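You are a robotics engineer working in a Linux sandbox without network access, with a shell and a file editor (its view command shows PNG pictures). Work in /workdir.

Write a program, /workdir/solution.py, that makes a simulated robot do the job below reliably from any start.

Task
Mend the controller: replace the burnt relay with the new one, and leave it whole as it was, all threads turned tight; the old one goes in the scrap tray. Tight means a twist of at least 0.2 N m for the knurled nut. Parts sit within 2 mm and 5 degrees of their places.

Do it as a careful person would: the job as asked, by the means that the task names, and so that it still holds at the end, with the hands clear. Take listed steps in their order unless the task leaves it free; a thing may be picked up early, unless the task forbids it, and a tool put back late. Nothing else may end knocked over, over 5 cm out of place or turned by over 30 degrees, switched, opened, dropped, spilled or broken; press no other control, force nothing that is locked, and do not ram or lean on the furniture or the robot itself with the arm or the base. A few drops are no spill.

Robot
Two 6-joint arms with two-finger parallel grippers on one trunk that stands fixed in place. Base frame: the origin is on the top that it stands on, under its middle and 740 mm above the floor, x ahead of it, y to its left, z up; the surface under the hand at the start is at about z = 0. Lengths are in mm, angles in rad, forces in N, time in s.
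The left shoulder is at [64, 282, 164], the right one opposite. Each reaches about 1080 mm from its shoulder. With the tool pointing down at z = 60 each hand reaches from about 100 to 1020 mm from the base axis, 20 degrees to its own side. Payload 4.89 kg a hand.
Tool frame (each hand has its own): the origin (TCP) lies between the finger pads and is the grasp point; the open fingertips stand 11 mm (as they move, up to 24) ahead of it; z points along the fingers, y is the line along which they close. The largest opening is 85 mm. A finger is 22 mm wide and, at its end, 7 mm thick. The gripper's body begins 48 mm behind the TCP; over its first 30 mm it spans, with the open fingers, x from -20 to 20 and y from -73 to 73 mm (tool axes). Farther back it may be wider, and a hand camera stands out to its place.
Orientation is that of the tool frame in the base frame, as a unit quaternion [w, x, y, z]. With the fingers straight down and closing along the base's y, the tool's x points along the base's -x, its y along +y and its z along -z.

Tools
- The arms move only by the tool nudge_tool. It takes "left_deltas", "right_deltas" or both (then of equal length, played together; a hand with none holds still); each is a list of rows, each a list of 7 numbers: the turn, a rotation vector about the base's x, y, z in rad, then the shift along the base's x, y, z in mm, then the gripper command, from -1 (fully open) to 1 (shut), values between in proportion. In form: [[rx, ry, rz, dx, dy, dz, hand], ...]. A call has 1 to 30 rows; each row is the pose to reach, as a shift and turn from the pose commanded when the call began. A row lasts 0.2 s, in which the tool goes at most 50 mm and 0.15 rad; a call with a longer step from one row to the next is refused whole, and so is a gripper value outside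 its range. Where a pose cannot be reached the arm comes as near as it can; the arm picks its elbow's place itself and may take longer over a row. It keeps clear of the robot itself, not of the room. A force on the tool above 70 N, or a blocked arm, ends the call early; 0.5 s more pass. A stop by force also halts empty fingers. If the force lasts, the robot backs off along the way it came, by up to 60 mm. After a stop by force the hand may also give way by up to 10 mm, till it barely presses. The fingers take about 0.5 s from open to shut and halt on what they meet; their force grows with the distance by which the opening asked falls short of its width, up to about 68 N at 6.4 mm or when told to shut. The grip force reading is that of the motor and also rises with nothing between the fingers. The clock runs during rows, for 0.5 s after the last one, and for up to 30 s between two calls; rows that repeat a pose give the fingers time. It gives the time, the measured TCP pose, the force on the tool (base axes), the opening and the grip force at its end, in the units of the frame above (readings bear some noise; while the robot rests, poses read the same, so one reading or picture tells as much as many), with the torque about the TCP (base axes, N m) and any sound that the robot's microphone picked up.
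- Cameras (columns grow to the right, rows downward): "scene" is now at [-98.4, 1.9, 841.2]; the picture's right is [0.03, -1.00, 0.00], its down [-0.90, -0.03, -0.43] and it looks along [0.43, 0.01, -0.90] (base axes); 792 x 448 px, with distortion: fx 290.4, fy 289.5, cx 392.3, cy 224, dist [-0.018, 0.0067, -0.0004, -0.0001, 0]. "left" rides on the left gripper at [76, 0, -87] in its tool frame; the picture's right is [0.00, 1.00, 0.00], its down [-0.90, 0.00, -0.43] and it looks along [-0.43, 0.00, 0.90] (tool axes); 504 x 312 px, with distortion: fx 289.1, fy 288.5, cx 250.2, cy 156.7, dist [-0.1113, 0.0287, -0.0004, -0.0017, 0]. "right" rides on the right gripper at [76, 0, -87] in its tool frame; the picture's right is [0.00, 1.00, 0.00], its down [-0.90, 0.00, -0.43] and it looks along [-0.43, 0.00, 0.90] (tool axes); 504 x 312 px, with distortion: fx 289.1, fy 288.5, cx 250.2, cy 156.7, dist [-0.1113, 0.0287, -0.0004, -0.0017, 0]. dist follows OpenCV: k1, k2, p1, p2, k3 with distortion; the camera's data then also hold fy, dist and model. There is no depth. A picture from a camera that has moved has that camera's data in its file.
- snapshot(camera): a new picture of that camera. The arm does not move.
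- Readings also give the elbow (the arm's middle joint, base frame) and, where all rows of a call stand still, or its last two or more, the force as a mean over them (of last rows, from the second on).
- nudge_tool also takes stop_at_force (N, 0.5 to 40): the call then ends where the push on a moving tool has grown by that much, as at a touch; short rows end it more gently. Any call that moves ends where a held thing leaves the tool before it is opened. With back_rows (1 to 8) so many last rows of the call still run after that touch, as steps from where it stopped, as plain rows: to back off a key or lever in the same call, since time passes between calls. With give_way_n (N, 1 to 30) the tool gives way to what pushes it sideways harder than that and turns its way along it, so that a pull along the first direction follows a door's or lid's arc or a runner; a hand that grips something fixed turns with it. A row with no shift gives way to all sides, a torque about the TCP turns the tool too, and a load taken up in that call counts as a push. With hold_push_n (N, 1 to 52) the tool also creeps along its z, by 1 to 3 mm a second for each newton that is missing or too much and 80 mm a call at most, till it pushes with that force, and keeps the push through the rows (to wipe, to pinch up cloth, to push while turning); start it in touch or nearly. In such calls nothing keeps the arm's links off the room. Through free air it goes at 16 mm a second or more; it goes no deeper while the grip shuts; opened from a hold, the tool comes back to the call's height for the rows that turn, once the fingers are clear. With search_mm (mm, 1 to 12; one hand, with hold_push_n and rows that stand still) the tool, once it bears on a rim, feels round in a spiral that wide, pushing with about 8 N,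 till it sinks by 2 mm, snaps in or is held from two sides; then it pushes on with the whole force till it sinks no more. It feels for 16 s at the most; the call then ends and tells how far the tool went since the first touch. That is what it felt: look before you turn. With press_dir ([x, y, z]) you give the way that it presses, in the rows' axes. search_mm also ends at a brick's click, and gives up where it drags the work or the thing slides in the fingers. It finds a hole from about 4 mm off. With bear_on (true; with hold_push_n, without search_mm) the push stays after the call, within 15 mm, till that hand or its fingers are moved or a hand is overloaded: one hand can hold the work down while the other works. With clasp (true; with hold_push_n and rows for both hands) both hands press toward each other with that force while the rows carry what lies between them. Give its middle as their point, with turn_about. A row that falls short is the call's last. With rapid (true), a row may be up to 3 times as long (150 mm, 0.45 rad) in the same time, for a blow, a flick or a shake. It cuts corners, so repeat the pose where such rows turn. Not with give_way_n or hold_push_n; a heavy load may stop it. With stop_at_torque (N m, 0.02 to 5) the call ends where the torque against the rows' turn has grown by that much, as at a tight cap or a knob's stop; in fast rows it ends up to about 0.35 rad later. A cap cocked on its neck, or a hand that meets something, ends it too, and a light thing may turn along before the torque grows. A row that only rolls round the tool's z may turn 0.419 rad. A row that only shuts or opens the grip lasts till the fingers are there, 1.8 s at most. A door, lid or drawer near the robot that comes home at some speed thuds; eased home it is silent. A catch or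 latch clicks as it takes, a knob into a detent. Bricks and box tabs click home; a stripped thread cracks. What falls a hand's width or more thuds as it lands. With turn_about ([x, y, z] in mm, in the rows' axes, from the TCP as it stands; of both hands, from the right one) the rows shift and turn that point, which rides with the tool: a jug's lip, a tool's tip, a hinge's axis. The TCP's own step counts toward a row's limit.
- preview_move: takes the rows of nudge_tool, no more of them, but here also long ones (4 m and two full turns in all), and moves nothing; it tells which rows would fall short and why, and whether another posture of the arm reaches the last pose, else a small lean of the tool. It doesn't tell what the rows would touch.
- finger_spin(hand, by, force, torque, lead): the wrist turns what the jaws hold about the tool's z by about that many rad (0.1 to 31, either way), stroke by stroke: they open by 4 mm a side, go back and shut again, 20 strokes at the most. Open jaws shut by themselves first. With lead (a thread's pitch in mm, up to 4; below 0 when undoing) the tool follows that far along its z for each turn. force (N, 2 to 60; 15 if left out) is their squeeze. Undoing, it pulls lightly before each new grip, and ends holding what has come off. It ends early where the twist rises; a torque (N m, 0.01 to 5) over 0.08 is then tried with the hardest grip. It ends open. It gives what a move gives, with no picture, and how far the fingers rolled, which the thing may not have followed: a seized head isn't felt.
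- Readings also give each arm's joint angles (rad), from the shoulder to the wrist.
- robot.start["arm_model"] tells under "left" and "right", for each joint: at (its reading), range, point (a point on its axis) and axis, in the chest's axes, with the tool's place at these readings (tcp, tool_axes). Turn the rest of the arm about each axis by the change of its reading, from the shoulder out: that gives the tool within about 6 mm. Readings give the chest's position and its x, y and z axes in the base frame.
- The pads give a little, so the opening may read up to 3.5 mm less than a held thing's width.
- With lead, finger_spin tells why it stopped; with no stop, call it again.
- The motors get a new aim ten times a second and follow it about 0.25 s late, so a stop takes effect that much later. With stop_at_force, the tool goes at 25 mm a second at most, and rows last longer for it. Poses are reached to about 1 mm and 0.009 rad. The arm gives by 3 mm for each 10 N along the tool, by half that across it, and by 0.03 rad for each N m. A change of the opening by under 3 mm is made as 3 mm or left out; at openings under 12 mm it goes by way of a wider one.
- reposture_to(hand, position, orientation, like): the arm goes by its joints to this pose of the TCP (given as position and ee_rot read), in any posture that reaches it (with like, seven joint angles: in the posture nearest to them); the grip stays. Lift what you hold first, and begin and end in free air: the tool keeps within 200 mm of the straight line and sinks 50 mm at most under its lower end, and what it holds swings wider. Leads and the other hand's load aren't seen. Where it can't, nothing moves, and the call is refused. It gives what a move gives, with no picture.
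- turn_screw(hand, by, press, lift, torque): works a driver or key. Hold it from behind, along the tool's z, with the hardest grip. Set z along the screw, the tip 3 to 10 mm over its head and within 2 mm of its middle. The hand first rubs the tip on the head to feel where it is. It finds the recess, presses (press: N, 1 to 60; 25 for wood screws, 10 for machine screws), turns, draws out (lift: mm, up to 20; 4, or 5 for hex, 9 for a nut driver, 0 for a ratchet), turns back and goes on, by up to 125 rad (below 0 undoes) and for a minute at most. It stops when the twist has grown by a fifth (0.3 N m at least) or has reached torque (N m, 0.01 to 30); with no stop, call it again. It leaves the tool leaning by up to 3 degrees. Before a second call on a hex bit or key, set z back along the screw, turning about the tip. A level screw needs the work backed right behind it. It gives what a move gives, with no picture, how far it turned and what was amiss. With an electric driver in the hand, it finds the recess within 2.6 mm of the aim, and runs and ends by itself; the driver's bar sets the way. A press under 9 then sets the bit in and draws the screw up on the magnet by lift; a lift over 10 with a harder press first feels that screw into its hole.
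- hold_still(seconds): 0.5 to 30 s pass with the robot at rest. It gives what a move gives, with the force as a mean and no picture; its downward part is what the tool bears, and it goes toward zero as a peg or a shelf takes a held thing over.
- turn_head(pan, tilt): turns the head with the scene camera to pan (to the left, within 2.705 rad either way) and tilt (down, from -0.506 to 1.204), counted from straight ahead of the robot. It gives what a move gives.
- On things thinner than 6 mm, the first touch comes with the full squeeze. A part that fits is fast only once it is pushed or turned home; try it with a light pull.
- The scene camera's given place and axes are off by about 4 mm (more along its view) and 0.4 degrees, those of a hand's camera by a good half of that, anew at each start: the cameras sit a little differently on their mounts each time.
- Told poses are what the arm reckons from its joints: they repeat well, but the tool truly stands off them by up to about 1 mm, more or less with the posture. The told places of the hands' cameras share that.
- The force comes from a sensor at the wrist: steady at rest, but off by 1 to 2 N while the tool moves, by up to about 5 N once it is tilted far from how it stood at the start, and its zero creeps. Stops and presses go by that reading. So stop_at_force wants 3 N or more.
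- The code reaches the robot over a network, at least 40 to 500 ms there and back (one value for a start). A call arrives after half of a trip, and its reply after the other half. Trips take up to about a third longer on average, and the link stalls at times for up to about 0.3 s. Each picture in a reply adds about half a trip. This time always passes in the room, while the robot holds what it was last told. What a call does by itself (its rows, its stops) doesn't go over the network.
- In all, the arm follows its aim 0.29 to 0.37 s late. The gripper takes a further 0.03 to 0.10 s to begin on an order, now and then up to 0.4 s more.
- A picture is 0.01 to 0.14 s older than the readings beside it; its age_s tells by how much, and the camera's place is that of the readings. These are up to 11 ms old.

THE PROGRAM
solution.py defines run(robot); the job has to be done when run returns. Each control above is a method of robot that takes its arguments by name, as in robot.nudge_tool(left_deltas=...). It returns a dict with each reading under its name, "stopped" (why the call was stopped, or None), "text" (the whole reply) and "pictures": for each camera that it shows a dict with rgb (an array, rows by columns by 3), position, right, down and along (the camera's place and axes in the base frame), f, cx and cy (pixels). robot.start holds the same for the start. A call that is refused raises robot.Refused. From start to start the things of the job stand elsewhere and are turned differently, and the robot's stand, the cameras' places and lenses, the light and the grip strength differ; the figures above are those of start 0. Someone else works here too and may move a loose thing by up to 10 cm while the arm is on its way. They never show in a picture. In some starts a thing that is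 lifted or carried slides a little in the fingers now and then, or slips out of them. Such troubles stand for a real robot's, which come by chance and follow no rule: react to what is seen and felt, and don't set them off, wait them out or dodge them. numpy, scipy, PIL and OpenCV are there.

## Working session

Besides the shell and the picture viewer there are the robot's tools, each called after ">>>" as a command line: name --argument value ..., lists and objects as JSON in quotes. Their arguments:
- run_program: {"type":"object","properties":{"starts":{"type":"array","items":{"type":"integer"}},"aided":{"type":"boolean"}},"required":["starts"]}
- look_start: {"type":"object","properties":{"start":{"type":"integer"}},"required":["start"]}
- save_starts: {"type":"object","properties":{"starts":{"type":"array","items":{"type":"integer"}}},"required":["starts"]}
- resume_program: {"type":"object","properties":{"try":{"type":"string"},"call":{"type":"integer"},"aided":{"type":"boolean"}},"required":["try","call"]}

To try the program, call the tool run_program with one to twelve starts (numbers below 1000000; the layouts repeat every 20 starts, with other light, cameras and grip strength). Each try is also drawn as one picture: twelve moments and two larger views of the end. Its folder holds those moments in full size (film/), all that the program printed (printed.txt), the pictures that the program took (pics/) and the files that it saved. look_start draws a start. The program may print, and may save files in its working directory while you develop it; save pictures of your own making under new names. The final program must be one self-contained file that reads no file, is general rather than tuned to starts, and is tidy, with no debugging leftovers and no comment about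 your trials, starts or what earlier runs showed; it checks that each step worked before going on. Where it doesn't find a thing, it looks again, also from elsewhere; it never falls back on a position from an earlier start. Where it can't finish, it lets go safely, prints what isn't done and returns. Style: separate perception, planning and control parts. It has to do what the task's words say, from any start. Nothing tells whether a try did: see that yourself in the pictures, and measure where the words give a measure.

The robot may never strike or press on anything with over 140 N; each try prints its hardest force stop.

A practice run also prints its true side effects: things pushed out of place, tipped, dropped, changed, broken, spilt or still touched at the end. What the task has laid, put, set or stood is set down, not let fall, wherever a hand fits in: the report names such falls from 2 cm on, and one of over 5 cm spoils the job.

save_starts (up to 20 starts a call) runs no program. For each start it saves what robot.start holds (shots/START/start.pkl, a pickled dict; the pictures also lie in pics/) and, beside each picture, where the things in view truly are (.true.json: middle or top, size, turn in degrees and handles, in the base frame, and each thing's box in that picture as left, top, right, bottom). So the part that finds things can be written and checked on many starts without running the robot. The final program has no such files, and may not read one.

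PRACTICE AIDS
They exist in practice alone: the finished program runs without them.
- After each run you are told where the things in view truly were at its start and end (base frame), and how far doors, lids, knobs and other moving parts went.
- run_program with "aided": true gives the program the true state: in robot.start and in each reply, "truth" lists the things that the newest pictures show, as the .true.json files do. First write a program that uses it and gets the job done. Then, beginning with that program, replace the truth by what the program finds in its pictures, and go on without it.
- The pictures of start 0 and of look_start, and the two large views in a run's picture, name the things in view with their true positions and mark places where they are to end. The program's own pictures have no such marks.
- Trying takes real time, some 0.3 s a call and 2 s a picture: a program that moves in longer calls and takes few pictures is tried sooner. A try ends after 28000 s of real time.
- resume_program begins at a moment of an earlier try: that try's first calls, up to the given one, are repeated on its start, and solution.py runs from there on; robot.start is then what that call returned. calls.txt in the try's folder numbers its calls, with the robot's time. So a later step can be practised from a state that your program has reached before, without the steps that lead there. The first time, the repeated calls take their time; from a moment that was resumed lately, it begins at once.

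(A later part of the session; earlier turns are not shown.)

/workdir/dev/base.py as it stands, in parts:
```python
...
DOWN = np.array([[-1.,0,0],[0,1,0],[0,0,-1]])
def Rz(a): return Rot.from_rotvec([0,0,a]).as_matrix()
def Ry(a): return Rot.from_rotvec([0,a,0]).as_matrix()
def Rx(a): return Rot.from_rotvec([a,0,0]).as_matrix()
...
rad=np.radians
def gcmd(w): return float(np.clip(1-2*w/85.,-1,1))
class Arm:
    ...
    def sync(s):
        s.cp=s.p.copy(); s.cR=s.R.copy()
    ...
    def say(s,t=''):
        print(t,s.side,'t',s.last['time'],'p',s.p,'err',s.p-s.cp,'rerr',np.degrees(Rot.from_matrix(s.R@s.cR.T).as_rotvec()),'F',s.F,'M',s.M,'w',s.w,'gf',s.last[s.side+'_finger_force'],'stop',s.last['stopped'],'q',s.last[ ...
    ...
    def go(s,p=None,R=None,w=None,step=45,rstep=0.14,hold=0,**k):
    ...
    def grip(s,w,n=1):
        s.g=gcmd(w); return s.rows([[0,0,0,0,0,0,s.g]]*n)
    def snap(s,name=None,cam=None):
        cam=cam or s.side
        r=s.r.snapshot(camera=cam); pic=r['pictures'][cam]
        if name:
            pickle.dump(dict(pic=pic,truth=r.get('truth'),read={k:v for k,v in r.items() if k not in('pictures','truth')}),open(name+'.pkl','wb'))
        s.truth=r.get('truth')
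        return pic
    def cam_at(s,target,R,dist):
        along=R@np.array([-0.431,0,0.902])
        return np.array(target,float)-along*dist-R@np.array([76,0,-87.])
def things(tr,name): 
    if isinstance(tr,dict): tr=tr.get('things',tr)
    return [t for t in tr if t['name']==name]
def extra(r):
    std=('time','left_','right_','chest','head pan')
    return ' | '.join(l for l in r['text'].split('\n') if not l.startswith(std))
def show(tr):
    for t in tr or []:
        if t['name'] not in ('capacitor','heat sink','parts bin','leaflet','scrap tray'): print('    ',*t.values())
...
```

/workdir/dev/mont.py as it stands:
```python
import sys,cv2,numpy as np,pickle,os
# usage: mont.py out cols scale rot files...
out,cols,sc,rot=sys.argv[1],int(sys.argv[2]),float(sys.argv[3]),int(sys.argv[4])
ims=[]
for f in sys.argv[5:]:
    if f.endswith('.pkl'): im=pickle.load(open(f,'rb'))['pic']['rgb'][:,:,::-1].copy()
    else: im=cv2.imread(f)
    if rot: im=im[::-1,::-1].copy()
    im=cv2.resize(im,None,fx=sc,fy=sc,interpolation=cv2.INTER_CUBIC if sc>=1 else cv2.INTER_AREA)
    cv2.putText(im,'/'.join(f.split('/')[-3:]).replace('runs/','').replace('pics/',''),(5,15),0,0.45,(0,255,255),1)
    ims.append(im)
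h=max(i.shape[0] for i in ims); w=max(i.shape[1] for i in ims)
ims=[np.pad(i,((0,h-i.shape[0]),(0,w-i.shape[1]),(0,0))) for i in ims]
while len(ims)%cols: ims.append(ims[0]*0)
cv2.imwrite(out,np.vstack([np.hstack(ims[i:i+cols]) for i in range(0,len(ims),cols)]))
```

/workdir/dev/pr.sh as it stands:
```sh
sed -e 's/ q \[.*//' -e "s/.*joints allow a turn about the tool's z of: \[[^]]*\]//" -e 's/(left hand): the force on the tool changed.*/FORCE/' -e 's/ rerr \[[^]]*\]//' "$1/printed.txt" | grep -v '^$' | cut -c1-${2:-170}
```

View /workdir/runs/014_start0/film.png

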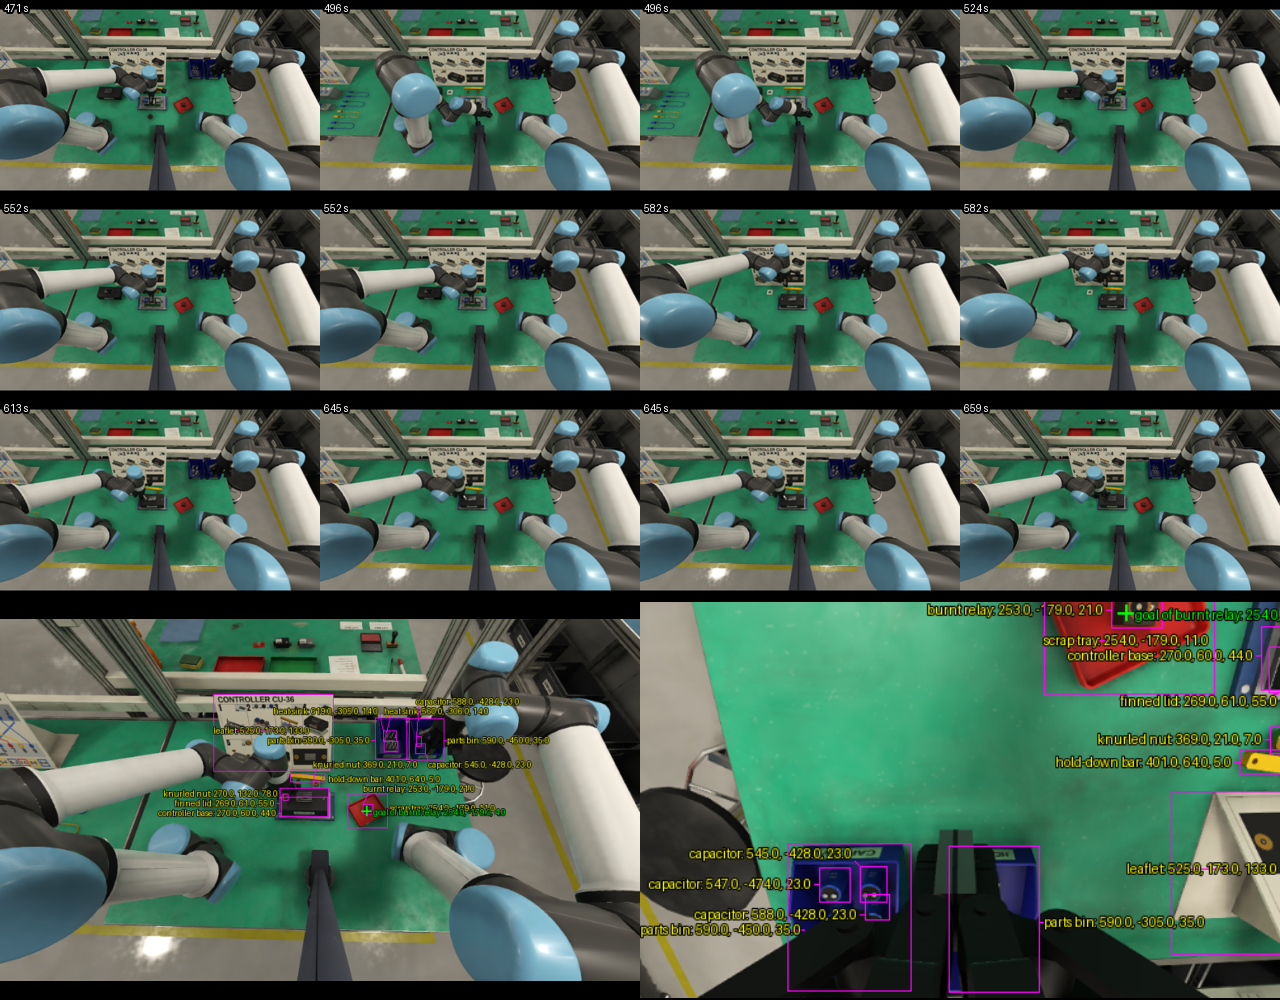

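```bash
cd /workdir && tail -3 runs/014_start0/calls.txt; cat > dev/e11.py <<'EOF'
def run(robot):
    L=Arm(robot,'left'); L.g=gcmd(22)
    def tell(n,*names):
        L.snap(n)
        for k in names: show(things(L.truth,k)[:1])
    def roll(a,dz=0,hold=0,**k):
        n=int(np.ceil(abs(a)/k.pop('rs',0.41)))
        rows=[[0,0,a*i/n,0,0,dz*i/n,L.g] for i in range(1,n+1)]
        L.rows(rows+[rows[-1]]*hold,**k)
        if L.last['stopped']: 
            L.sync()
        else: L.cR=Rz(a)@L.cR; L.cp=L.cp+[0,0,dz]
    q6=lambda:L.last['left_joint angles'][6]
    for i in range(12):
        roll(-0.01,hold=2); print(i,q6(),L.M,L.last['left_finger_force'],extra(L.last)[60:])
    tell('a','knurled nut')
    for i in range(5):
        roll(-0.05,hold=2); print(i,q6(),L.M,L.last['left_finger_force'],extra(L.last)[60:])
    tell('a','knurled nut')
    L.grip(36); L.grip(0); L.say()
    for i in range(20):
        roll(0.01 if i<10 else .05,hold=2); print(i,q6(),L.M,L.last['left_finger_force'],extra(L.last)[60:])
    tell('a','knurled nut')
    L.grip(36)
    r=robot.finger_spin(hand='left',by=3,force=25,torque=0.35,lead=1); print(extra(r)); L.last=r; L.say(); tell('a','knurled nut')
EOF
cat dev/base.py dev/e11.py > solution.py
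```

```text
291 657.5 s nudge_tool
292 657.7 s snapshot
293 659.1 s nudge_tool
```

>>> resume_program --try "014_start0" --call 293 --aided true

```text
start 0: the program ran to its end; ended at 733 s after 45 calls; force stops 0; side effects: none; picture: runs/015_start0/film.png
truly, at the start (base frame, mm): finned lid middle [270.0, 60.0, 56.0], turned -90.0 degrees; new relay middle [154.0, 68.0, 14.0], turned -125.0 degrees; knurled nut middle [270.0, 132.0, 78.0], turned -90.0 degrees; knurled nut middle [270.0, -12.0, 78.0], turned -90.0 degrees; scrap tray top [254.0, -179.0, 4.0], turned -62.0 degrees; parts bin middle [590.0, -305.0, 35.0], turned -91.0 degrees; heat sink middle [560.0, -306.0, 14.0], turned -91.0 degrees; heat sink middle [619.0, -305.0, 14.0], turned -92.0 degrees; leaflet middle [525.0, 173.0, 133.0], turned -89.0 degrees; capacitor middle [545.0, -428.0, 23.0], turned -88.0 degrees; capacitor middle [588.0, -428.0, 23.0], turned -87.0 degrees; parts bin middle [590.0, -450.0, 35.0], turned -88.0 degrees; capacitor middle [547.0, -474.0, 23.0], turned -90.0 degrees; scrap tray middle [254.0, -179.0, 11.0], turned -62.0 degrees; capacitor middle [590.0, -473.0, 23.0], turned -88.0 degrees; controller base middle [270.0, 60.0, 44.0], turned -90.0 degrees
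truly, at the end (base frame, mm): hold-down bar middle [401.0, 64.0, 5.0], turned -96.0 degrees; finned lid middle [270.0, 60.0, 55.0], turned -90.0 degrees; knurled nut middle [270.0, 132.0, 78.0], turned 58.0 degrees; knurled nut middle [369.0, 21.0, 7.0], turned -54.0 degrees; burnt relay middle [253.0, -179.0, 21.0], turned -90.0 degrees; scrap tray top [254.0, -179.0, 4.0], turned -62.0 degrees; controller base middle [270.0, 60.0, 44.0], turned -90.0 degrees; leaflet middle [525.0, 173.0, 133.0], turned -89.0 degrees; scrap tray middle [254.0, -179.0, 11.0], turned -62.0 degrees; capacitor middle [545.0, -428.0, 23.0], turned -88.0 degrees; heat sink middle [560.0, -306.0, 14.0], turned -91.0 degrees; capacitor middle [547.0, -474.0, 23.0], turned -90.0 degrees; parts bin middle [590.0, -305.0, 35.0], turned -91.0 degrees; capacitor middle [588.0, -428.0, 23.0], turned -87.0 degrees; parts bin middle [590.0, -450.0, 35.0], turned -88.0 degrees; heat sink middle [619.0, -305.0, 14.0], turned -92.0 degrees
0 0.761 [ 0.18 -0.12  0.15] 27.8 69]
1 0.747 [-0.1  -0.09  0.19] 28.8 69]
2 0.742 [-0.01 -0.14  0.27] 28.8 69]
3 0.73 [ 0.13 -0.16  0.16] 29.0 69]
4 0.724 [ 0.12 -0.18  0.17] 28.8 69]
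5 0.71 [ 0.15 -0.15  0.09] 28.8 69]
6 0.707 [ 0.13 -0.16  0.14] 29.7 69]
7 0.688 [ 0.15 -0.11  0.09] 29.2 69]
8 0.682 [ 0.06 -0.05  0.19] 29.0 69]
9 0.67 [-0.01 -0.11  0.26] 29.2 69]
10 0.656 [ 0.25 -0.11  0.12] 30.3 69]
11 0.651 [ 0.27 -0.05  0.11] 30.0 69]
     knurled nut [270.0, 132.0, 78.0] [26.0, 26.0, 14.0] 60.0 0 [71.0, 85.0]
0 0.602 [ 0.04 -0.13  0.2 ] 29.8 43]
1 0.553 [-0.01 -0.02  0.11] 30.6 43]
2 0.496 [-0.06 -0.11  0.08] 30.6 43]
3 0.45 [ 0.05 -0.09  0.09] 29.1 18]
4 0.394 [ 0.   -0.09  0.05] 28.5 18]
     knurled nut [270.0, 132.0, 78.0] [26.0, 26.0, 14.0] 60.0 0 [71.0, 85.0]
 left t 687.9 p [269.7 132.2  96.2] err [0.2 0.2 0. ] rerr [ 0.36 -0.31 -0.25] F [ 0.5 -1.1 -0.4] M [ 0.04  0.04 -0.16] w 25.5 gf 67.6 stop None q [0.559, -0.183, 0.0, 2.428, 2.25, 1.574, 0.393] {}
0 0.396 [-0.24 -0.1   0.04] 67.6 18]
1 0.408 [-0.33 -0.01 -0.2 ] 67.7 18]
2 0.421 [-0.06 -0.16  0.02] 67.6 18]
3 0.426 [ 0.05 -0.16 -0.06] 67.8 18]
4 0.438 [ 0.33  0.   -0.27] 68.2 18]
5 0.452 [ 0.36  0.02 -0.26] 68.2 18]
6 0.456 [ 0.41  0.03 -0.25] 67.6 43]
7 0.471 [ 0.31 -0.09 -0.14] 67.5 43]
8 0.478 [-0.18  0.    0.02] 68.0 43]
9 0.489 [-0.09  0.    0.04] 67.6 43]
10 0.536 [ 0.47  0.   -0.14] 67.9 43]
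11 0.588 [-0.35 -0.06 -0.06] 67.9 43]
12 0.637 [0.21 0.02 0.05] 67.7 69]
13 0.691 [ 0.36 -0.02 -0.08] 67.6 69]
14 0.737 [ 0.24 -0.04 -0.06] 67.7 69]
15 0.791 [ 0.2   0.03 -0.04] 67.7 9]
16 0.836 [-0.17 -0.06  0.06] 67.6 4]
17 0.894 [-0.12 -0.16  0.03] 67.7 4]
18 0.941 [-0.16 -0.15  0.02] 67.4 94]
19 0.99 [-0.13 -0.09  0.02] 67.7 2]
     knurled nut [270.0, 132.0, 78.0] [26.0, 26.0, 14.0] 98.0 0 [71.0, 85.0]
fingers rolled: 0.489 | strokes: 2 | stopped: the twist at the wrist rose to the torque asked for
 left t 732.5 p [269.9 131.9  96. ] err [ 0.4 -0.1 -0.2] rerr [ -0.05   0.23 -11.45] F [-0.3 -0.2  0.2] M [ 0.03 -0.06 -0.01] w 37.7 gf 0.1 stop the twist at the wrist rose to the torque asked for q [0.553, -0.183, 0.0, 2.426, 2.246, 1.567, 0.792] {}
     knurled nut [270.0, 132.0, 78.0] [26.0, 26.0, 14.0] 58.0 0 [71.0, 85.0]
```

```bash
cd /workdir && ls runs/00[3-8]*/*.pkl runs/01[01]*/*.pkl | tr '\n' ' '; diff <(cut -d' ' -f1-2 runs/013_start0/calls.txt) <(cut -d' ' -f1-2 runs/014_start0/calls.txt) | head -8; python3 dev/mont.py tmp/m.png 2 1.6 0 runs/013_start0/r8.pkl runs/013_start0/r11.pkl runs/013_start0/s1.pkl runs/013_start0/s3.pkl runs/013_start0/t1.pkl runs/013_start0/t4.pkl
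```

```text
runs/003_start0/leaf0.pkl runs/003_start0/leaf1.pkl runs/003_start0/leaf2.pkl runs/003_start0/leaf3.pkl runs/003_start0/leaf4.pkl runs/003_start0/leaf5.pkl runs/003_start0/leaf6.pkl runs/003_start0/v7.pkl runs/003_start0/v8.pkl runs/003_start0/v9.pkl runs/004_start0/n0.pkl runs/004_start0/n1.pkl runs/004_start0/n2.pkl runs/004_start0/s0.pkl runs/004_start0/s1.pkl runs/004_start0/s2.pkl runs/004_start0/s3.pkl runs/005_start0/a0.pkl runs/005_start0/a1.pkl runs/005_start0/a2.pkl runs/005_start0/a3.pkl runs/005_start0/a4.pkl runs/005_start0/a5.pkl runs/006_start0/b0.pkl runs/006_start0/b1.pkl runs/006_start0/b2.pkl runs/006_start0/b3.pkl runs/006_start0/b4.pkl runs/006_start0/b5.pkl runs/006_start0/b6.pkl runs/006_start0/b7.pkl runs/006_start0/b8.pkl runs/007_start0/c0.pkl runs/007_start0/c1.pkl runs/007_start0/c2.pkl runs/007_start0/c3.pkl runs/007_start0/c4.pkl runs/007_start0/c5.pkl runs/007_start0/c6.pkl runs/008_start0/d0.pkl runs/008_start0/d1.pkl runs/008_start0/d2.pkl runs/010_start0/c1.pkl runs/010_start0/c2.pkl runs/010_start0/c3.pkl runs/010_start0/c4.pkl runs/010_start0/d2.pkl runs/011_start0/r0.pkl runs/011_start0/r1.pkl runs/011_start0/r10.pkl runs/011_start0/r11.pkl runs/011_start0/r2.pkl runs/011_start0/r3.pkl runs/011_start0/r4.pkl runs/011_start0/r5.pkl runs/011_start0/r6.pkl runs/011_start0/r7.pkl runs/011_start0/r8.pkl runs/011_start0/r9.pkl runs/011_start0/s0.pkl runs/011_start0/s1.pkl runs/011_start0/s2.pkl runs/011_start0/s3.pkl runs/011_start0/t0.pkl runs/011_start0/t1.pkl runs/011_start0/t2.pkl runs/011_start0/t3.pkl runs/011_start0/t4.pkl runs/011_start0/u0.pkl 191,205c191,205
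< 191 502.3
< 192 502.4
< 193 503.7
< 194 505.0
< 195 507.0
< 196 508.6
< 197 510.2
```

View /workdir/tmp/m.png

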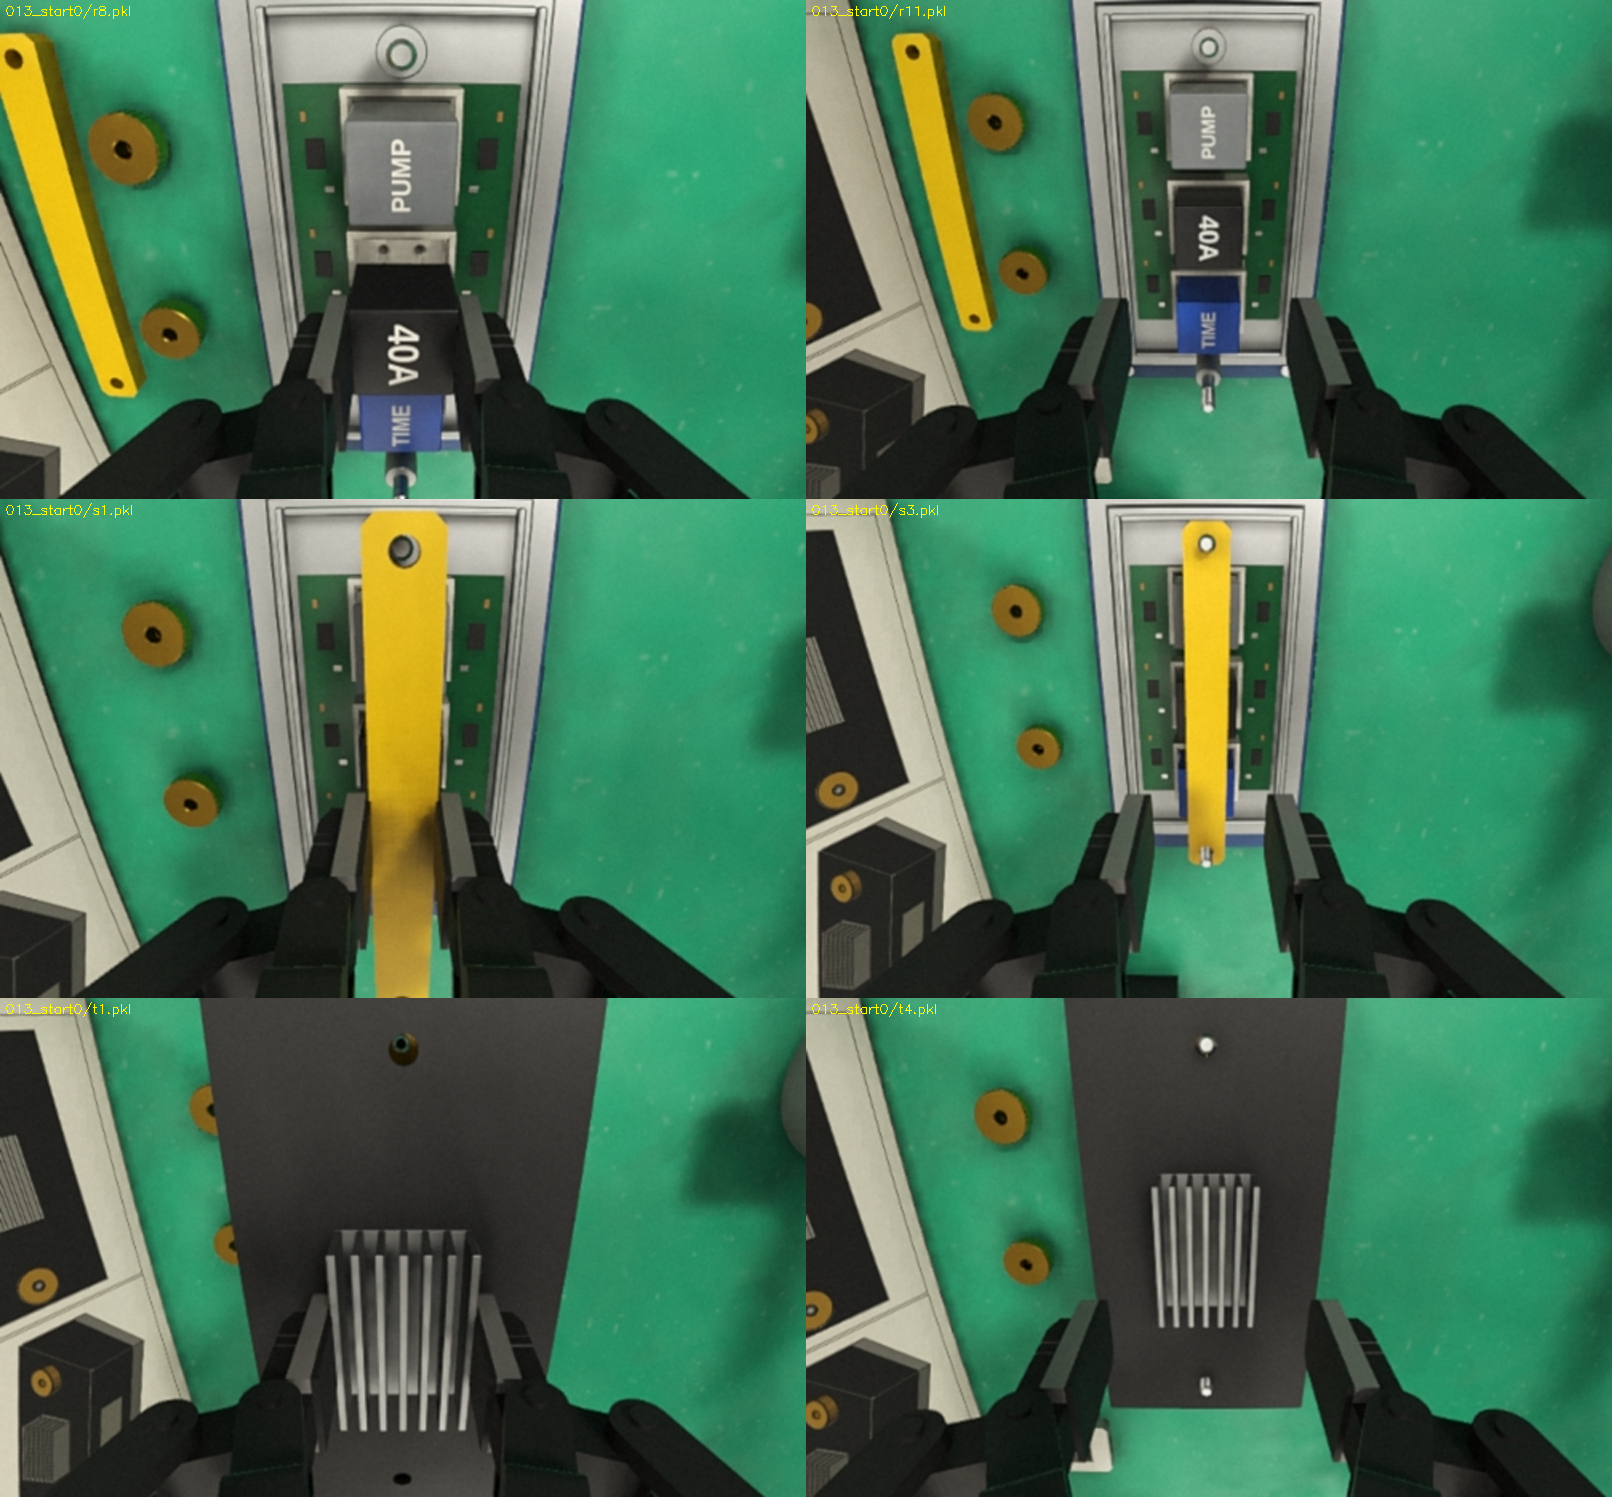

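```bash
cd /workdir && paste <(sed -n 218,236p runs/013_start0/calls.txt) <(sed -n 218,236p runs/014_start0/calls.txt); ls runs/014_start0/pics | head -30; cat dev/e6.py
```

```text
218 540.4 s nudge_tool	218 540.5 s nudge_tool
219 542.1 s nudge_tool	219 542.1 s nudge_tool
220 543.3 s nudge_tool	220 543.4 s nudge_tool
221 543.5 s snapshot	221 543.5 s snapshot
222 545.0 s nudge_tool	222 545.2 s nudge_tool
223 546.4 s nudge_tool	223 546.6 s nudge_tool
224 547.6 s nudge_tool	224 547.8 s nudge_tool
225 547.7 s snapshot	225 548.0 s snapshot
226 549.2 s nudge_tool	226 549.5 s nudge_tool
227 550.7 s nudge_tool	227 550.9 s nudge_tool
228 551.7 s nudge_tool	228 551.9 s nudge_tool
229 551.9 s snapshot	229 552.1 s snapshot
230 556.3 s nudge_tool	230 556.7 s nudge_tool
231 556.5 s snapshot	231 556.9 s snapshot
232 557.8 s nudge_tool	232 558.2 s nudge_tool
233 559.0 s nudge_tool	233 559.4 s nudge_tool
234 559.1 s snapshot	234 559.5 s snapshot
235 561.6 s nudge_tool	235 562.0 s nudge_tool
236 563.0 s nudge_tool	236 563.4 s nudge_tool
292_left.json
292_left.png
295_left.json
295_left.png
298_left.json
298_left.png
303_left.json
303_left.png
309_left.json
309_left.png
314_left.json
314_left.png
319_left.json
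319_left.png
325_left.json
325_left.png
330_left.json
330_left.png
def run(robot):
    L=Arm(robot,'left'); Rr=Arm(robot,'right')
    P=Rx(rad(-20))@Rz(-np.pi/2)@DOWN; Q=Rz(np.pi/2)@DOWN
    g=np.array([270,60,47.])-P[:,2]*17
    L.go(g+[0,0,70],P,w=44); L.go(g); L.say()
    H=Rx(rad(40))@Q
    c=np.array([270,60-38,58.])
    p=c-H@np.array([11,0,24.])
    Rr.go([350,-188,273],w=0); Rr.go(p+[0,-60,80],H); Rr.say(); print(extra(Rr.last))
    Rr.go(p+[0,0,8],step=20); Rr.say(); print(extra(Rr.last))
    Rr.go(p+[0,0,-6],step=1.5,stop_at_force=5); Rr.say('touch'); print(extra(Rr.last), Rr.p-p)
    f=45*np.array([0,np.sin(rad(22)),-np.cos(rad(22))])
    C=H@np.diag([.15,.15,.3])@H.T
    Rr.go(Rr.cp+C@f,step=2,hold=3); Rr.say('press'); print(extra(Rr.last), Rr.p-p)
    Rr.go(Rr.cp+C@(f+Rr.F),step=2,hold=3); Rr.say('press'); print(extra(Rr.last), Rr.p-p)
    L.grip(0); L.say('grip'); L.snap('d2'); show(L.truth)
    for i in range(12):
        L.go(L.cp+[0,0,1.5],step=1,hold=2); L.say('pull'); print(extra(L.last),L.last['right_wrist_force'],L.last['right_position'])
        if i in (6,8,11): L.snap(); show(things(L.truth,'controller base')+things(L.truth,'burnt relay'))
    if L.F[2]<-6: return
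    L.go(g+[0,0,30]); L.say()
    Rr.go(p+[0,0,8],step=5); Rr.go(p+[0,-60,80]); Rr.go([350,-330,273],DOWN)
    L.go(g+[0,0,70]); L.snap('c1'); show(L.truth)
    d=g-[270,60,47]
    L.go(d+[254,-179,120]); L.go(d+[254,-179,37]); L.go(d+[254,-179,20],step=1.5,stop_at_force=4); L.say('down'); L.grip(44); L.go([254,-179,110]); L.snap('c2'); show(L.truth)
    L.go([254,-179,140]); L.go([270,60,140],DOWN,w=85)
    R=Ry(rad(25))@DOWN
    L.go(L.cam_at([270,60,32],R,165),R); L.say(); L.snap('c3')
    L.go([270,60,140],DOWN); L.go([270,60,100],Q); L.snap('c4'); L.go([270,60,140],DOWN)
```

```bash
cd /workdir && ls runs/014_start0/film; python3 - <<'EOF'
import cv2,glob,numpy as np
fs=sorted(glob.glob('runs/014_start0/film/*'))
ims=[]
for f in fs[3:9]:
    im=cv2.imread(f); h,w=im.shape[:2]
    ims.append(cv2.resize(im[int(h*.28):int(h*.68),int(w*.3):int(w*.65)],(560,360)))
cv2.imwrite('tmp/m.png',np.vstack([np.hstack(ims[:3]),np.hstack(ims[3:])]))
EOF
```

```text
00_471s.png
01_496s.png
02_496s.png
03_524s.png
04_552s.png
05_552s.png
06_582s.png
07_582s.png
08_613s.png
09_645s.png
10_645s.png
11_659s.png
```

View /workdir/tmp/m.png

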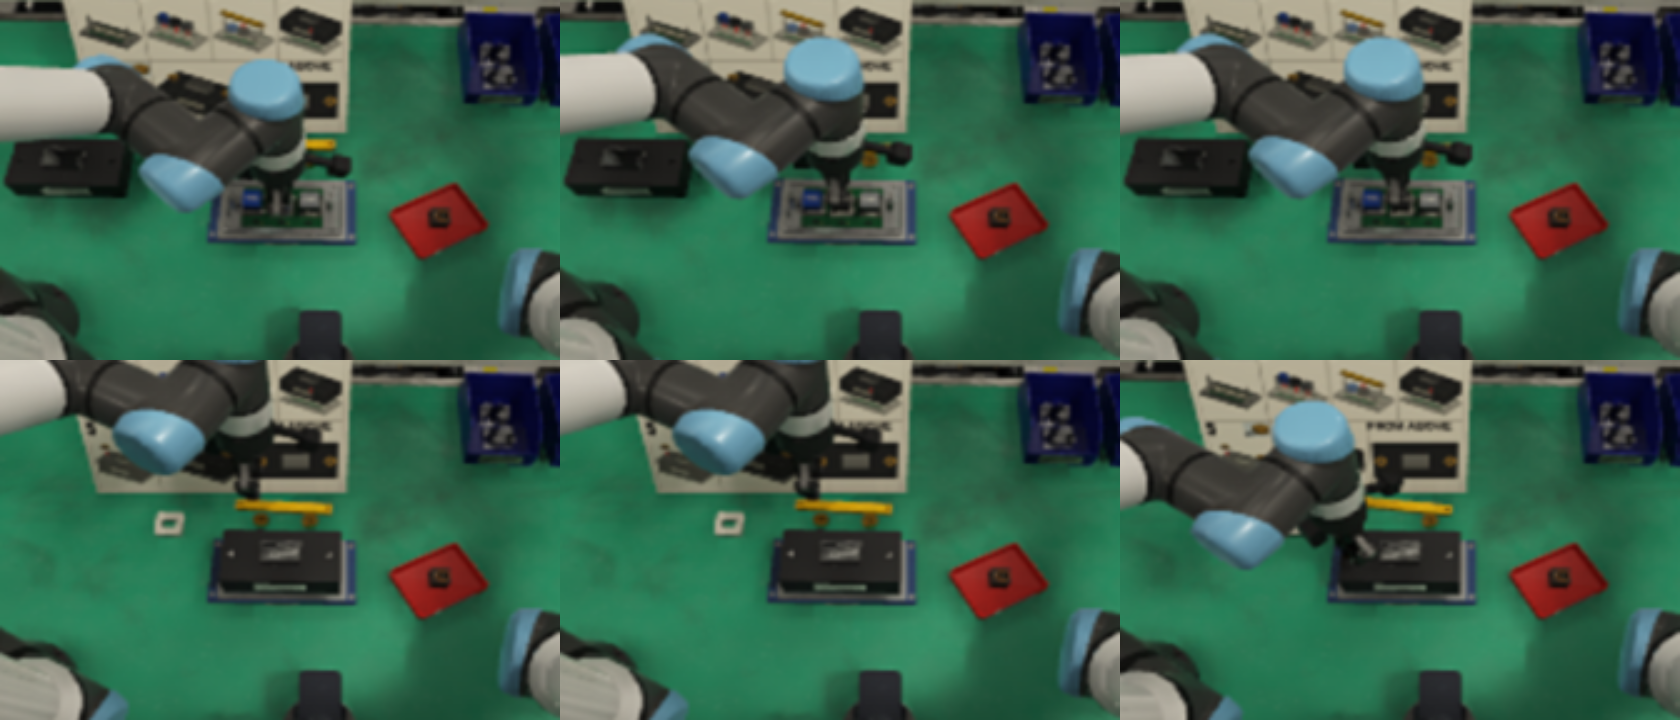

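```bash
cd /workdir && cat > dev/e12.py <<'EOF'
def run(robot):
    L=Arm(robot,'left'); Rr=Arm(robot,'right')
    print(robot.start['arm_model'] if 'arm_model' in robot.start else None)
    P=Rx(rad(-20))@Rz(-np.pi/2)@DOWN; Q=Rz(np.pi/2)@DOWN
    g=np.array([270,60,47.])-P[:,2]*17
    L.go(g+[0,100,110],P,w=38)
    H=Rx(rad(40))@Q
    c=np.array([270,60-8,26.])
    p=c-H@np.array([11,0,15.5])
    Rr.go([350,-188,273],w=73); Rr.go(p+[0,-30,90],H); Rr.say(); print(extra(Rr.last))
    Rr.go(p+[0,0,30],step=20); Rr.say(); print(extra(Rr.last))
    Rr.go(p+[0,0,-8],step=1.5,stop_at_force=5); Rr.say('touch'); print(extra(Rr.last), Rr.p-p)
    Rr.snap('h0'); L.go(L.cam_at([270,10,70],Ry(rad(-30))@DOWN,260),Ry(rad(-30))@DOWN) if 0 else None
    f=30*np.array([0,0,-1.])
    C=H@np.diag([.15,.15,.3])@H.T
    Rr.go(Rr.cp+C@f,step=2,hold=3); Rr.say('press'); print(extra(Rr.last), Rr.p-p)
    Rr.snap('h1'); Rr.snap('h2',cam='scene')
    L.go(g-P[:,2]*70); L.snap('d1'); L.go(g,step=4,stop_at_force=5); L.say(); print(L.last['right_wrist_force'],L.last['right_position'])
    L.grip(0); L.say('grip'); L.snap('d2'); show(L.truth)
    for i in range(14):
        L.go(L.cp+[0,0,1.5],step=1,hold=2); L.say('pull'); print(extra(L.last),L.last['right_wrist_force'],L.last['right_position'])
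        if 'pop' in L.last['text']: break
    L.snap(); show(L.truth)
    L.go(g+[0,0,20]); L.say()
    Rr.go(p+[0,0,2],step=5); Rr.say(); L.go(g+[0,30,60]); L.say(); L.snap('d3'); show(L.truth)
EOF
cat dev/base.py dev/e12.py > solution.py
```

```text
(no output)
```

>>> resume_program --try "006_start0" --call 126 --aided true

```text
start 0: the program ran to its end; ended at 453 s after 32 calls; force stops 0; side effects: cu burnt is still touched; picture: runs/016_start0/film.png
truly, at the start (base frame, mm): finned lid middle [270.0, 60.0, 56.0], turned -90.0 degrees; new relay middle [154.0, 68.0, 14.0], turned -125.0 degrees; knurled nut middle [270.0, 132.0, 78.0], turned -90.0 degrees; knurled nut middle [270.0, -12.0, 78.0], turned -90.0 degrees; scrap tray top [254.0, -179.0, 4.0], turned -62.0 degrees; parts bin middle [590.0, -305.0, 35.0], turned -91.0 degrees; heat sink middle [560.0, -306.0, 14.0], turned -91.0 degrees; heat sink middle [619.0, -305.0, 14.0], turned -92.0 degrees; leaflet middle [525.0, 173.0, 133.0], turned -89.0 degrees; capacitor middle [545.0, -428.0, 23.0], turned -88.0 degrees; capacitor middle [588.0, -428.0, 23.0], turned -87.0 degrees; parts bin middle [590.0, -450.0, 35.0], turned -88.0 degrees; capacitor middle [547.0, -474.0, 23.0], turned -90.0 degrees; scrap tray middle [254.0, -179.0, 11.0], turned -62.0 degrees; capacitor middle [590.0, -473.0, 23.0], turned -88.0 degrees; controller base middle [270.0, 60.0, 44.0], turned -90.0 degrees
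truly, at the end (base frame, mm): hold-down bar middle [405.0, 60.0, 5.0], turned -90.0 degrees; finned lid middle [339.0, 400.0, 34.0], turned -90.0 degrees; timer relay middle [270.0, 104.0, 41.0], turned -90.0 degrees; new relay middle [154.0, 68.0, 14.0], turned -125.0 degrees; pump relay middle [270.0, 16.0, 41.0], turned -90.0 degrees; knurled nut middle [369.0, 100.0, 7.0], turned -84.0 degrees; knurled nut middle [369.0, 20.0, 7.0], turned -54.0 degrees; burnt relay middle [269.0, 91.0, 100.0], turned -90.0 degrees; controller base middle [270.0, 60.0, 44.0], turned -90.0 degrees; scrap tray middle [254.0, -179.0, 11.0], turned -62.0 degrees; leaflet middle [525.0, 173.0, 133.0], turned -89.0 degrees
l left t 448.7 p [271.7  62.6  83. ] err [0. 0. 0.] rerr [0. 0. 0.] F [ 0.3 -0.1 -0.2] M [0.01 0.01 0.  ] w 28.1 gf 68.0 stop stopped in row 4 (right hand): the held thing left the tool; the commanded pose is now the measured one q [0.517, -0.089, 0.0, 2.519, 2.62, 1.267, -1.028] {}
left joints allow a turn about the tool's z of: [1.92, -4.014] | heard: pop | stopped in row 4 (right hand): the held thing left the tool; the commanded pose is now the measured one [1.8, -0.4, -1.4] [269.8, 52.2, 42.3]
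     hold-down bar [405.0, 60.0, 5.0] [160.0, 18.0, 10.0] -90.0 0 [0.0, 10.0]
     finned lid [339.0, 400.0, 34.0] [176.0, 92.0, 67.0] -90.0 0 [0.0, 67.0]
     timer relay [270.0, 104.0, 41.0] [28.0, 28.0, 34.0] -90.0 0 [24.0, 58.0]
     new relay [154.0, 68.0, 14.0] [28.0, 28.0, 34.0] -125.0 90 [0.0, 28.0]
     pump relay [270.0, 16.0, 41.0] [28.0, 28.0, 34.0] -90.0 0 [24.0, 58.0]
     knurled nut [369.0, 100.0, 7.0] [26.0, 26.0, 14.0] -84.0 0 [0.0, 14.0]
     knurled nut [369.0, 20.0, 7.0] [26.0, 26.0, 14.0] -54.0 0 [0.0, 14.0]
     burnt relay [271.0, 58.0, 60.0] [28.0, 28.0, 34.0] -90.0 1 [43.0, 78.0]
     controller base [270.0, 60.0, 44.0] [176.0, 92.0, 68.0] -90.0 0 [10.0, 78.0]
 left t 450.0 p [270.3  66.5  82. ] err [ 0.3   0.69 -0.97] rerr [ 0.    0.16 -0.03] F [ 1.  -0.8  0.3] M [ 0.14  0.1  -0.04] w 28.1 gf 67.7 stop None q [0.51, -0.099, 0.0, 2.527, 2.616, 1.267, -1.037] {}
 right t 451.2 p [270.3  49.4  52.4] err [ 0.3  -1.06  5.46] rerr [-0.08  0.17  0.24] F [ 1.2 -1.7 -0.5] M [0.21 0.19 0.07] w 73.7 gf 0.1 stop None q [0.616, 0.332, 0.0, 2.485, 3.264, 1.016, -0.829] {}
 left t 452.4 p [269.2  96.7 122.6] err [-0.8   0.89 -0.37] rerr [0. 0. 0.] F [-0.3 -0.3 -0.6] M [ 0.03 -0.07  0.01] w 28.1 gf 67.2 stop None q [0.421, -0.298, 0.0, 2.517, 2.379, 1.251, -1.127] {}
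     hold-down bar [405.0, 60.0, 5.0] [160.0, 18.0, 10.0] -90.0 0 [0.0, 10.0]
     finned lid [339.0, 400.0, 34.0] [176.0, 92.0, 67.0] -90.0 0 [0.0, 67.0]
     timer relay [270.0, 104.0, 41.0] [28.0, 28.0, 34.0] -90.0 0 [24.0, 58.0]
     new relay [154.0, 68.0, 14.0] [28.0, 28.0, 34.0] -125.0 90 [0.0, 28.0]
     pump relay [270.0, 16.0, 41.0] [28.0, 28.0, 34.0] -90.0 0 [24.0, 58.0]
     knurled nut [369.0, 100.0, 7.0] [26.0, 26.0, 14.0] -84.0 0 [0.0, 14.0]
     knurled nut [369.0, 20.0, 7.0] [26.0, 26.0, 14.0] -54.0 0 [0.0, 14.0]
     burnt relay [269.0, 91.0, 100.0] [28.0, 28.0, 34.0] -90.0 1 [83.0, 117.0]
     controller base [270.0, 60.0, 44.0] [176.0, 92.0, 68.0] -90.0 0 [10.0, 78.0]
```

```bash
cd /workdir; bash dev/pr.sh runs/016_start0 200 | grep -v '^     ' | head -40;  python3 dev/mont.py tmp/m.png 2 1.3 0 runs/016_start0/h1.pkl runs/016_start0/d1.pkl runs/016_start0/d2.pkl runs/016_start0/d3.pkl; python3 -c "
import pickle;s=pickle.load(open('shots/0/start.pkl','rb'));print(s['arm_model'])"
```

```text
{'left': {'at': [-0.03264, -0.01763, 0.00017, 1.56067, 1.54462, 1.56923, -0.03002], 'range': [[-2.96706, 2.96706], [-1.65806, 1.95477], [0.0, 0.0], [0.03491, 2.86234], [-1.15192, 4.76475], [-2.96706, 
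 right t 410.1 p [269.4  20.2 134.9] err [-0.6  -0.26 -0.04] F [ 1.  -1.5  0.2] M [0.14 0.16 0.09] w 73.1 gf 0.1 stop None
 right t 411.8 p [270.   50.6  75.2] err [0.   0.14 0.26] F [ 1.  -1.7  0.4] M [0.14 0.15 0.09] w 73.1 gf 0.1 stop None
touch right t 417.2 p [270.2  50.9  45.8] err [0. 0. 0.] F [ 1.2 -1.4  1.8] M [0.09 0.13 0.1 ] w 73.1 gf 0.5 stop stopped in row 24 (right hand): the force on the tool changed by as much as was asked;
 | stopped in row 24 (right hand): the force on the tool changed by as much as was asked; the commanded pose now lies on the row's line, as far along as the tool got [0.2  0.44 0.86]
press right t 419.7 p [272.6  51.5  44.5] err [ 2.4  -1.62  5.84] F [ 5.6 -4.4 14.7] M [ 0.09 -0.4   0.  ] w 71.9 gf 5.6 stop None
 [ 2.6   1.04 -0.44]
 left t 426.1 p [270.2  65.6  63.2] err [ 0.2  -0.21  0.23] F [0.1 0.1 0.2] M [0.   0.01 0.01] w 38.3 gf 0.1 stop None
[3.5, -3.9, 12.2] [271.0, 52.2, 43.1]
grip left t 427.4 p [270.3  65.6  63.4] err [ 0.3  -0.21  0.43] F [0.4 0.  0.7] M [ 0.04 -0.03  0.03] w 28.1 gf 67.8 stop None
pull left t 429.3 p [270.3  65.6  63.4] err [ 0.3  -0.21 -1.07] F [ 0.5  0.3 -3.3] M [0.03 0.   0.01] w 28.1 gf 67.4 stop None
 [3.4, -4.1, 12.2] [271.0, 52.2, 43.1]
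pull left t 431.0 p [270.3  65.6  63.4] err [ 0.3  -0.21 -2.57] F [  1.    1.4 -10.8] M [0.04 0.   0.01] w 28.1 gf 67.6 stop None
 [3.5, -4.2, 12.4] [271.0, 52.2, 43.1]
pull left t 432.6 p [270.3  65.6  63.4] err [ 0.3  -0.21 -4.07] F [  1.3   2.6 -14.3] M [0.02 0.01 0.01] w 28.1 gf 67.2 stop None
 [3.3, -3.8, 12.3] [271.0, 52.2, 43.1]
pull left t 434.2 p [270.3  65.5  63.6] err [ 0.3  -0.31 -5.37] F [  2.7   1.3 -19.8] M [ 0.09 -0.03  0.01] w 28.1 gf 67.5 stop None
 [3.2, -4.0, 12.7] [271.0, 52.2, 43.3]
pull left t 435.8 p [270.4  65.4  64. ] err [ 0.4  -0.41 -6.47] F [  3.1   0.4 -21.8] M [ 0.19 -0.07  0.02] w 28.1 gf 67.8 stop None
 [3.4, -4.0, 13.6] [271.0, 52.2, 43.5]
pull left t 437.4 p [270.3  65.1  64.6] err [ 0.3  -0.71 -7.37] F [  4.   -0.1 -23.7] M [ 0.25 -0.04  0.  ] w 28.1 gf 67.6 stop None
 [2.9, -4.1, 14.9] [270.9, 52.2, 43.9]
pull left t 439.1 p [270.4  65.1  65.6] err [ 0.4  -0.71 -7.87] F [  4.2   0.  -25.9] M [ 0.25 -0.06 -0.01] w 28.1 gf 67.8 stop None
 [2.5, -4.0, 16.9] [270.8, 52.0, 44.7]
pull left t 440.7 p [270.3  65.   66.6] err [ 0.3  -0.81 -8.37] F [  4.4   0.  -27.9] M [ 0.22 -0.07 -0.01] w 28.1 gf 68.0 stop None
 [1.9, -4.1, 19.0] [270.7, 52.3, 45.5]
pull left t 442.3 p [269.9  64.4  69. ] err [-0.1  -1.41 -7.47] F [  1.5   1.1 -27.1] M [ 0.37 -0.14  0.03] w 28.1 gf 67.9 stop None
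 [0.2, -3.3, 21.5] [270.3, 52.4, 46.3]
pull left t 443.9 p [269.7  64.8  69.7] err [-0.3  -1.01 -8.27] F [  1.3   0.  -29.9] M [ 0.24 -0.14  0.03] w 28.1 gf 67.7 stop None
 [0.4, -2.3, 23.5] [270.3, 52.6, 47.0]
pull left t 445.6 p [269.8  64.4  70.9] err [-0.2  -1.41 -8.57] F [  2.    1.3 -32.1] M [ 0.32 -0.1   0.  ] w 28.1 gf 67.8 stop None
 [0.1, -3.2, 25.9] [270.2, 52.3, 47.8]
pull left t 447.1 p [269.8  64.5  71.5] err [-0.2  -1.31 -9.47] F [  1.9  -0.7 -34. ] M [ 0.39 -0.11  0.  ] w 28.1 gf 67.5 stop None
 [0.1, -2.5, 27.2] [270.3, 52.5, 48.3]
pull left t 448.7 p [271.7  62.6  83. ] err [0. 0. 0.] F [ 0.3 -0.1 -0.2] M [0.01 0.01 0.  ] w 28.1 gf 68.0 stop stopped in row 4 (right hand): the held thing left the tool; the commanded pose is now 
 | heard: pop | stopped in row 4 (right hand): the held thing left the tool; the commanded pose is now the measured one [1.8, -0.4, -1.4] [269.8, 52.2, 42.3]
 left t 450.0 p [270.3  66.5  82. ] err [ 0.3   0.69 -0.97] F [ 1.  -0.8  0.3] M [ 0.14  0.1  -0.04] w 28.1 gf 67.7 stop None
 right t 451.2 p [270.3  49.4  52.4] err [ 0.3  -1.06  5.46] F [ 1.2 -1.7 -0.5] M [0.21 0.19 0.07] w 73.7 gf 0.1 stop None
 left t 452.4 p [269.2  96.7 122.6] err [-0.8   0.89 -0.37] F [-0.3 -0.3 -0.6] M [ 0.03 -0.07  0.01] w 28.1 gf 67.2 stop None
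{'left': {'at': [-0.03264, -0.01763, 0.00017, 1.56067, 1.54462, 1.56923, -0.03002], 'range': [[-2.96706, 2.96706], [-1.65806, 1.95477], [0.0, 0.0], [0.03491, 2.86234], [-1.15192, 4.76475], [-2.96706, 2.96706], [-3.05433, 3.05433]], 'point': [[60.0, 420.0, 0.0], [64.5, 282.1, 0.0], [64.5, 282.1, 0.0], [52.8, 412.8, 425.0], [444.4, 425.6, 435.8], [448.6, 298.6, 435.8], [548.7, 301.8, 336.0]], 'axis': [[0.0, 0.0, -1.0], [-0.0327, 0.9995, 0.0], [0.0, 0.0, 0.0], [-0.0327, 0.9995, 0.0], [0.0327, -0.9995, 0.0], [0.9995, 0.0327, 0.0015], [-0.0016, 0.0015, 1.0]], 'slides': [False, False, False, False, False, False, False], 'tcp': [548.9, 301.6, 193.9], 'tool_axes': [[-1.0, -0.0027, -0.0016], [-0.0027, 1.0, -0.0015], [0.0016, -0.0015, -1.0]]}, 'right': {'at': [0.20036, 0.0473, 0.0, 1.71147, 1.75894, 1.57045, 0.20036], 'range': [[-2.96706, 2.96706], [-1.65806, 1.95477], [0.0, 0.0], [0.03491, 2.86234], [-1.15192, 4.76475], [-2.96706, 2.96706], [-3.05433, 3.05433]], 'point': [[60.0, -420.0, 0.0], [32.5, -284.8, 0.0], [32.5, -284.8, 0.0], [78.3, -409.1, 424.6], [455.7, -332.5, 351.2], [430.4, -208.1, 351.2], [528.4, -188.1, 251.3]], 'axis': [[0.0, 0.0, 1.0], [-0.199, 0.98, 0.0], [0.0, 0.0, 0.0], [-0.199, 0.98, 0.0], [0.199, -0.98, 0.0], [-0.98, -0.199, -0.0001], [0.0, 0.0004, -1.0]], 'slides': [False, False, False, False, False, False, False], 'tcp': [528.5, -188.1, 109.2], 'tool_axes': [[-1.0, 0.0001, 0.0], [0.0001, 1.0, 0.0004], [0.0, 0.0004, -1.0]]}}
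```

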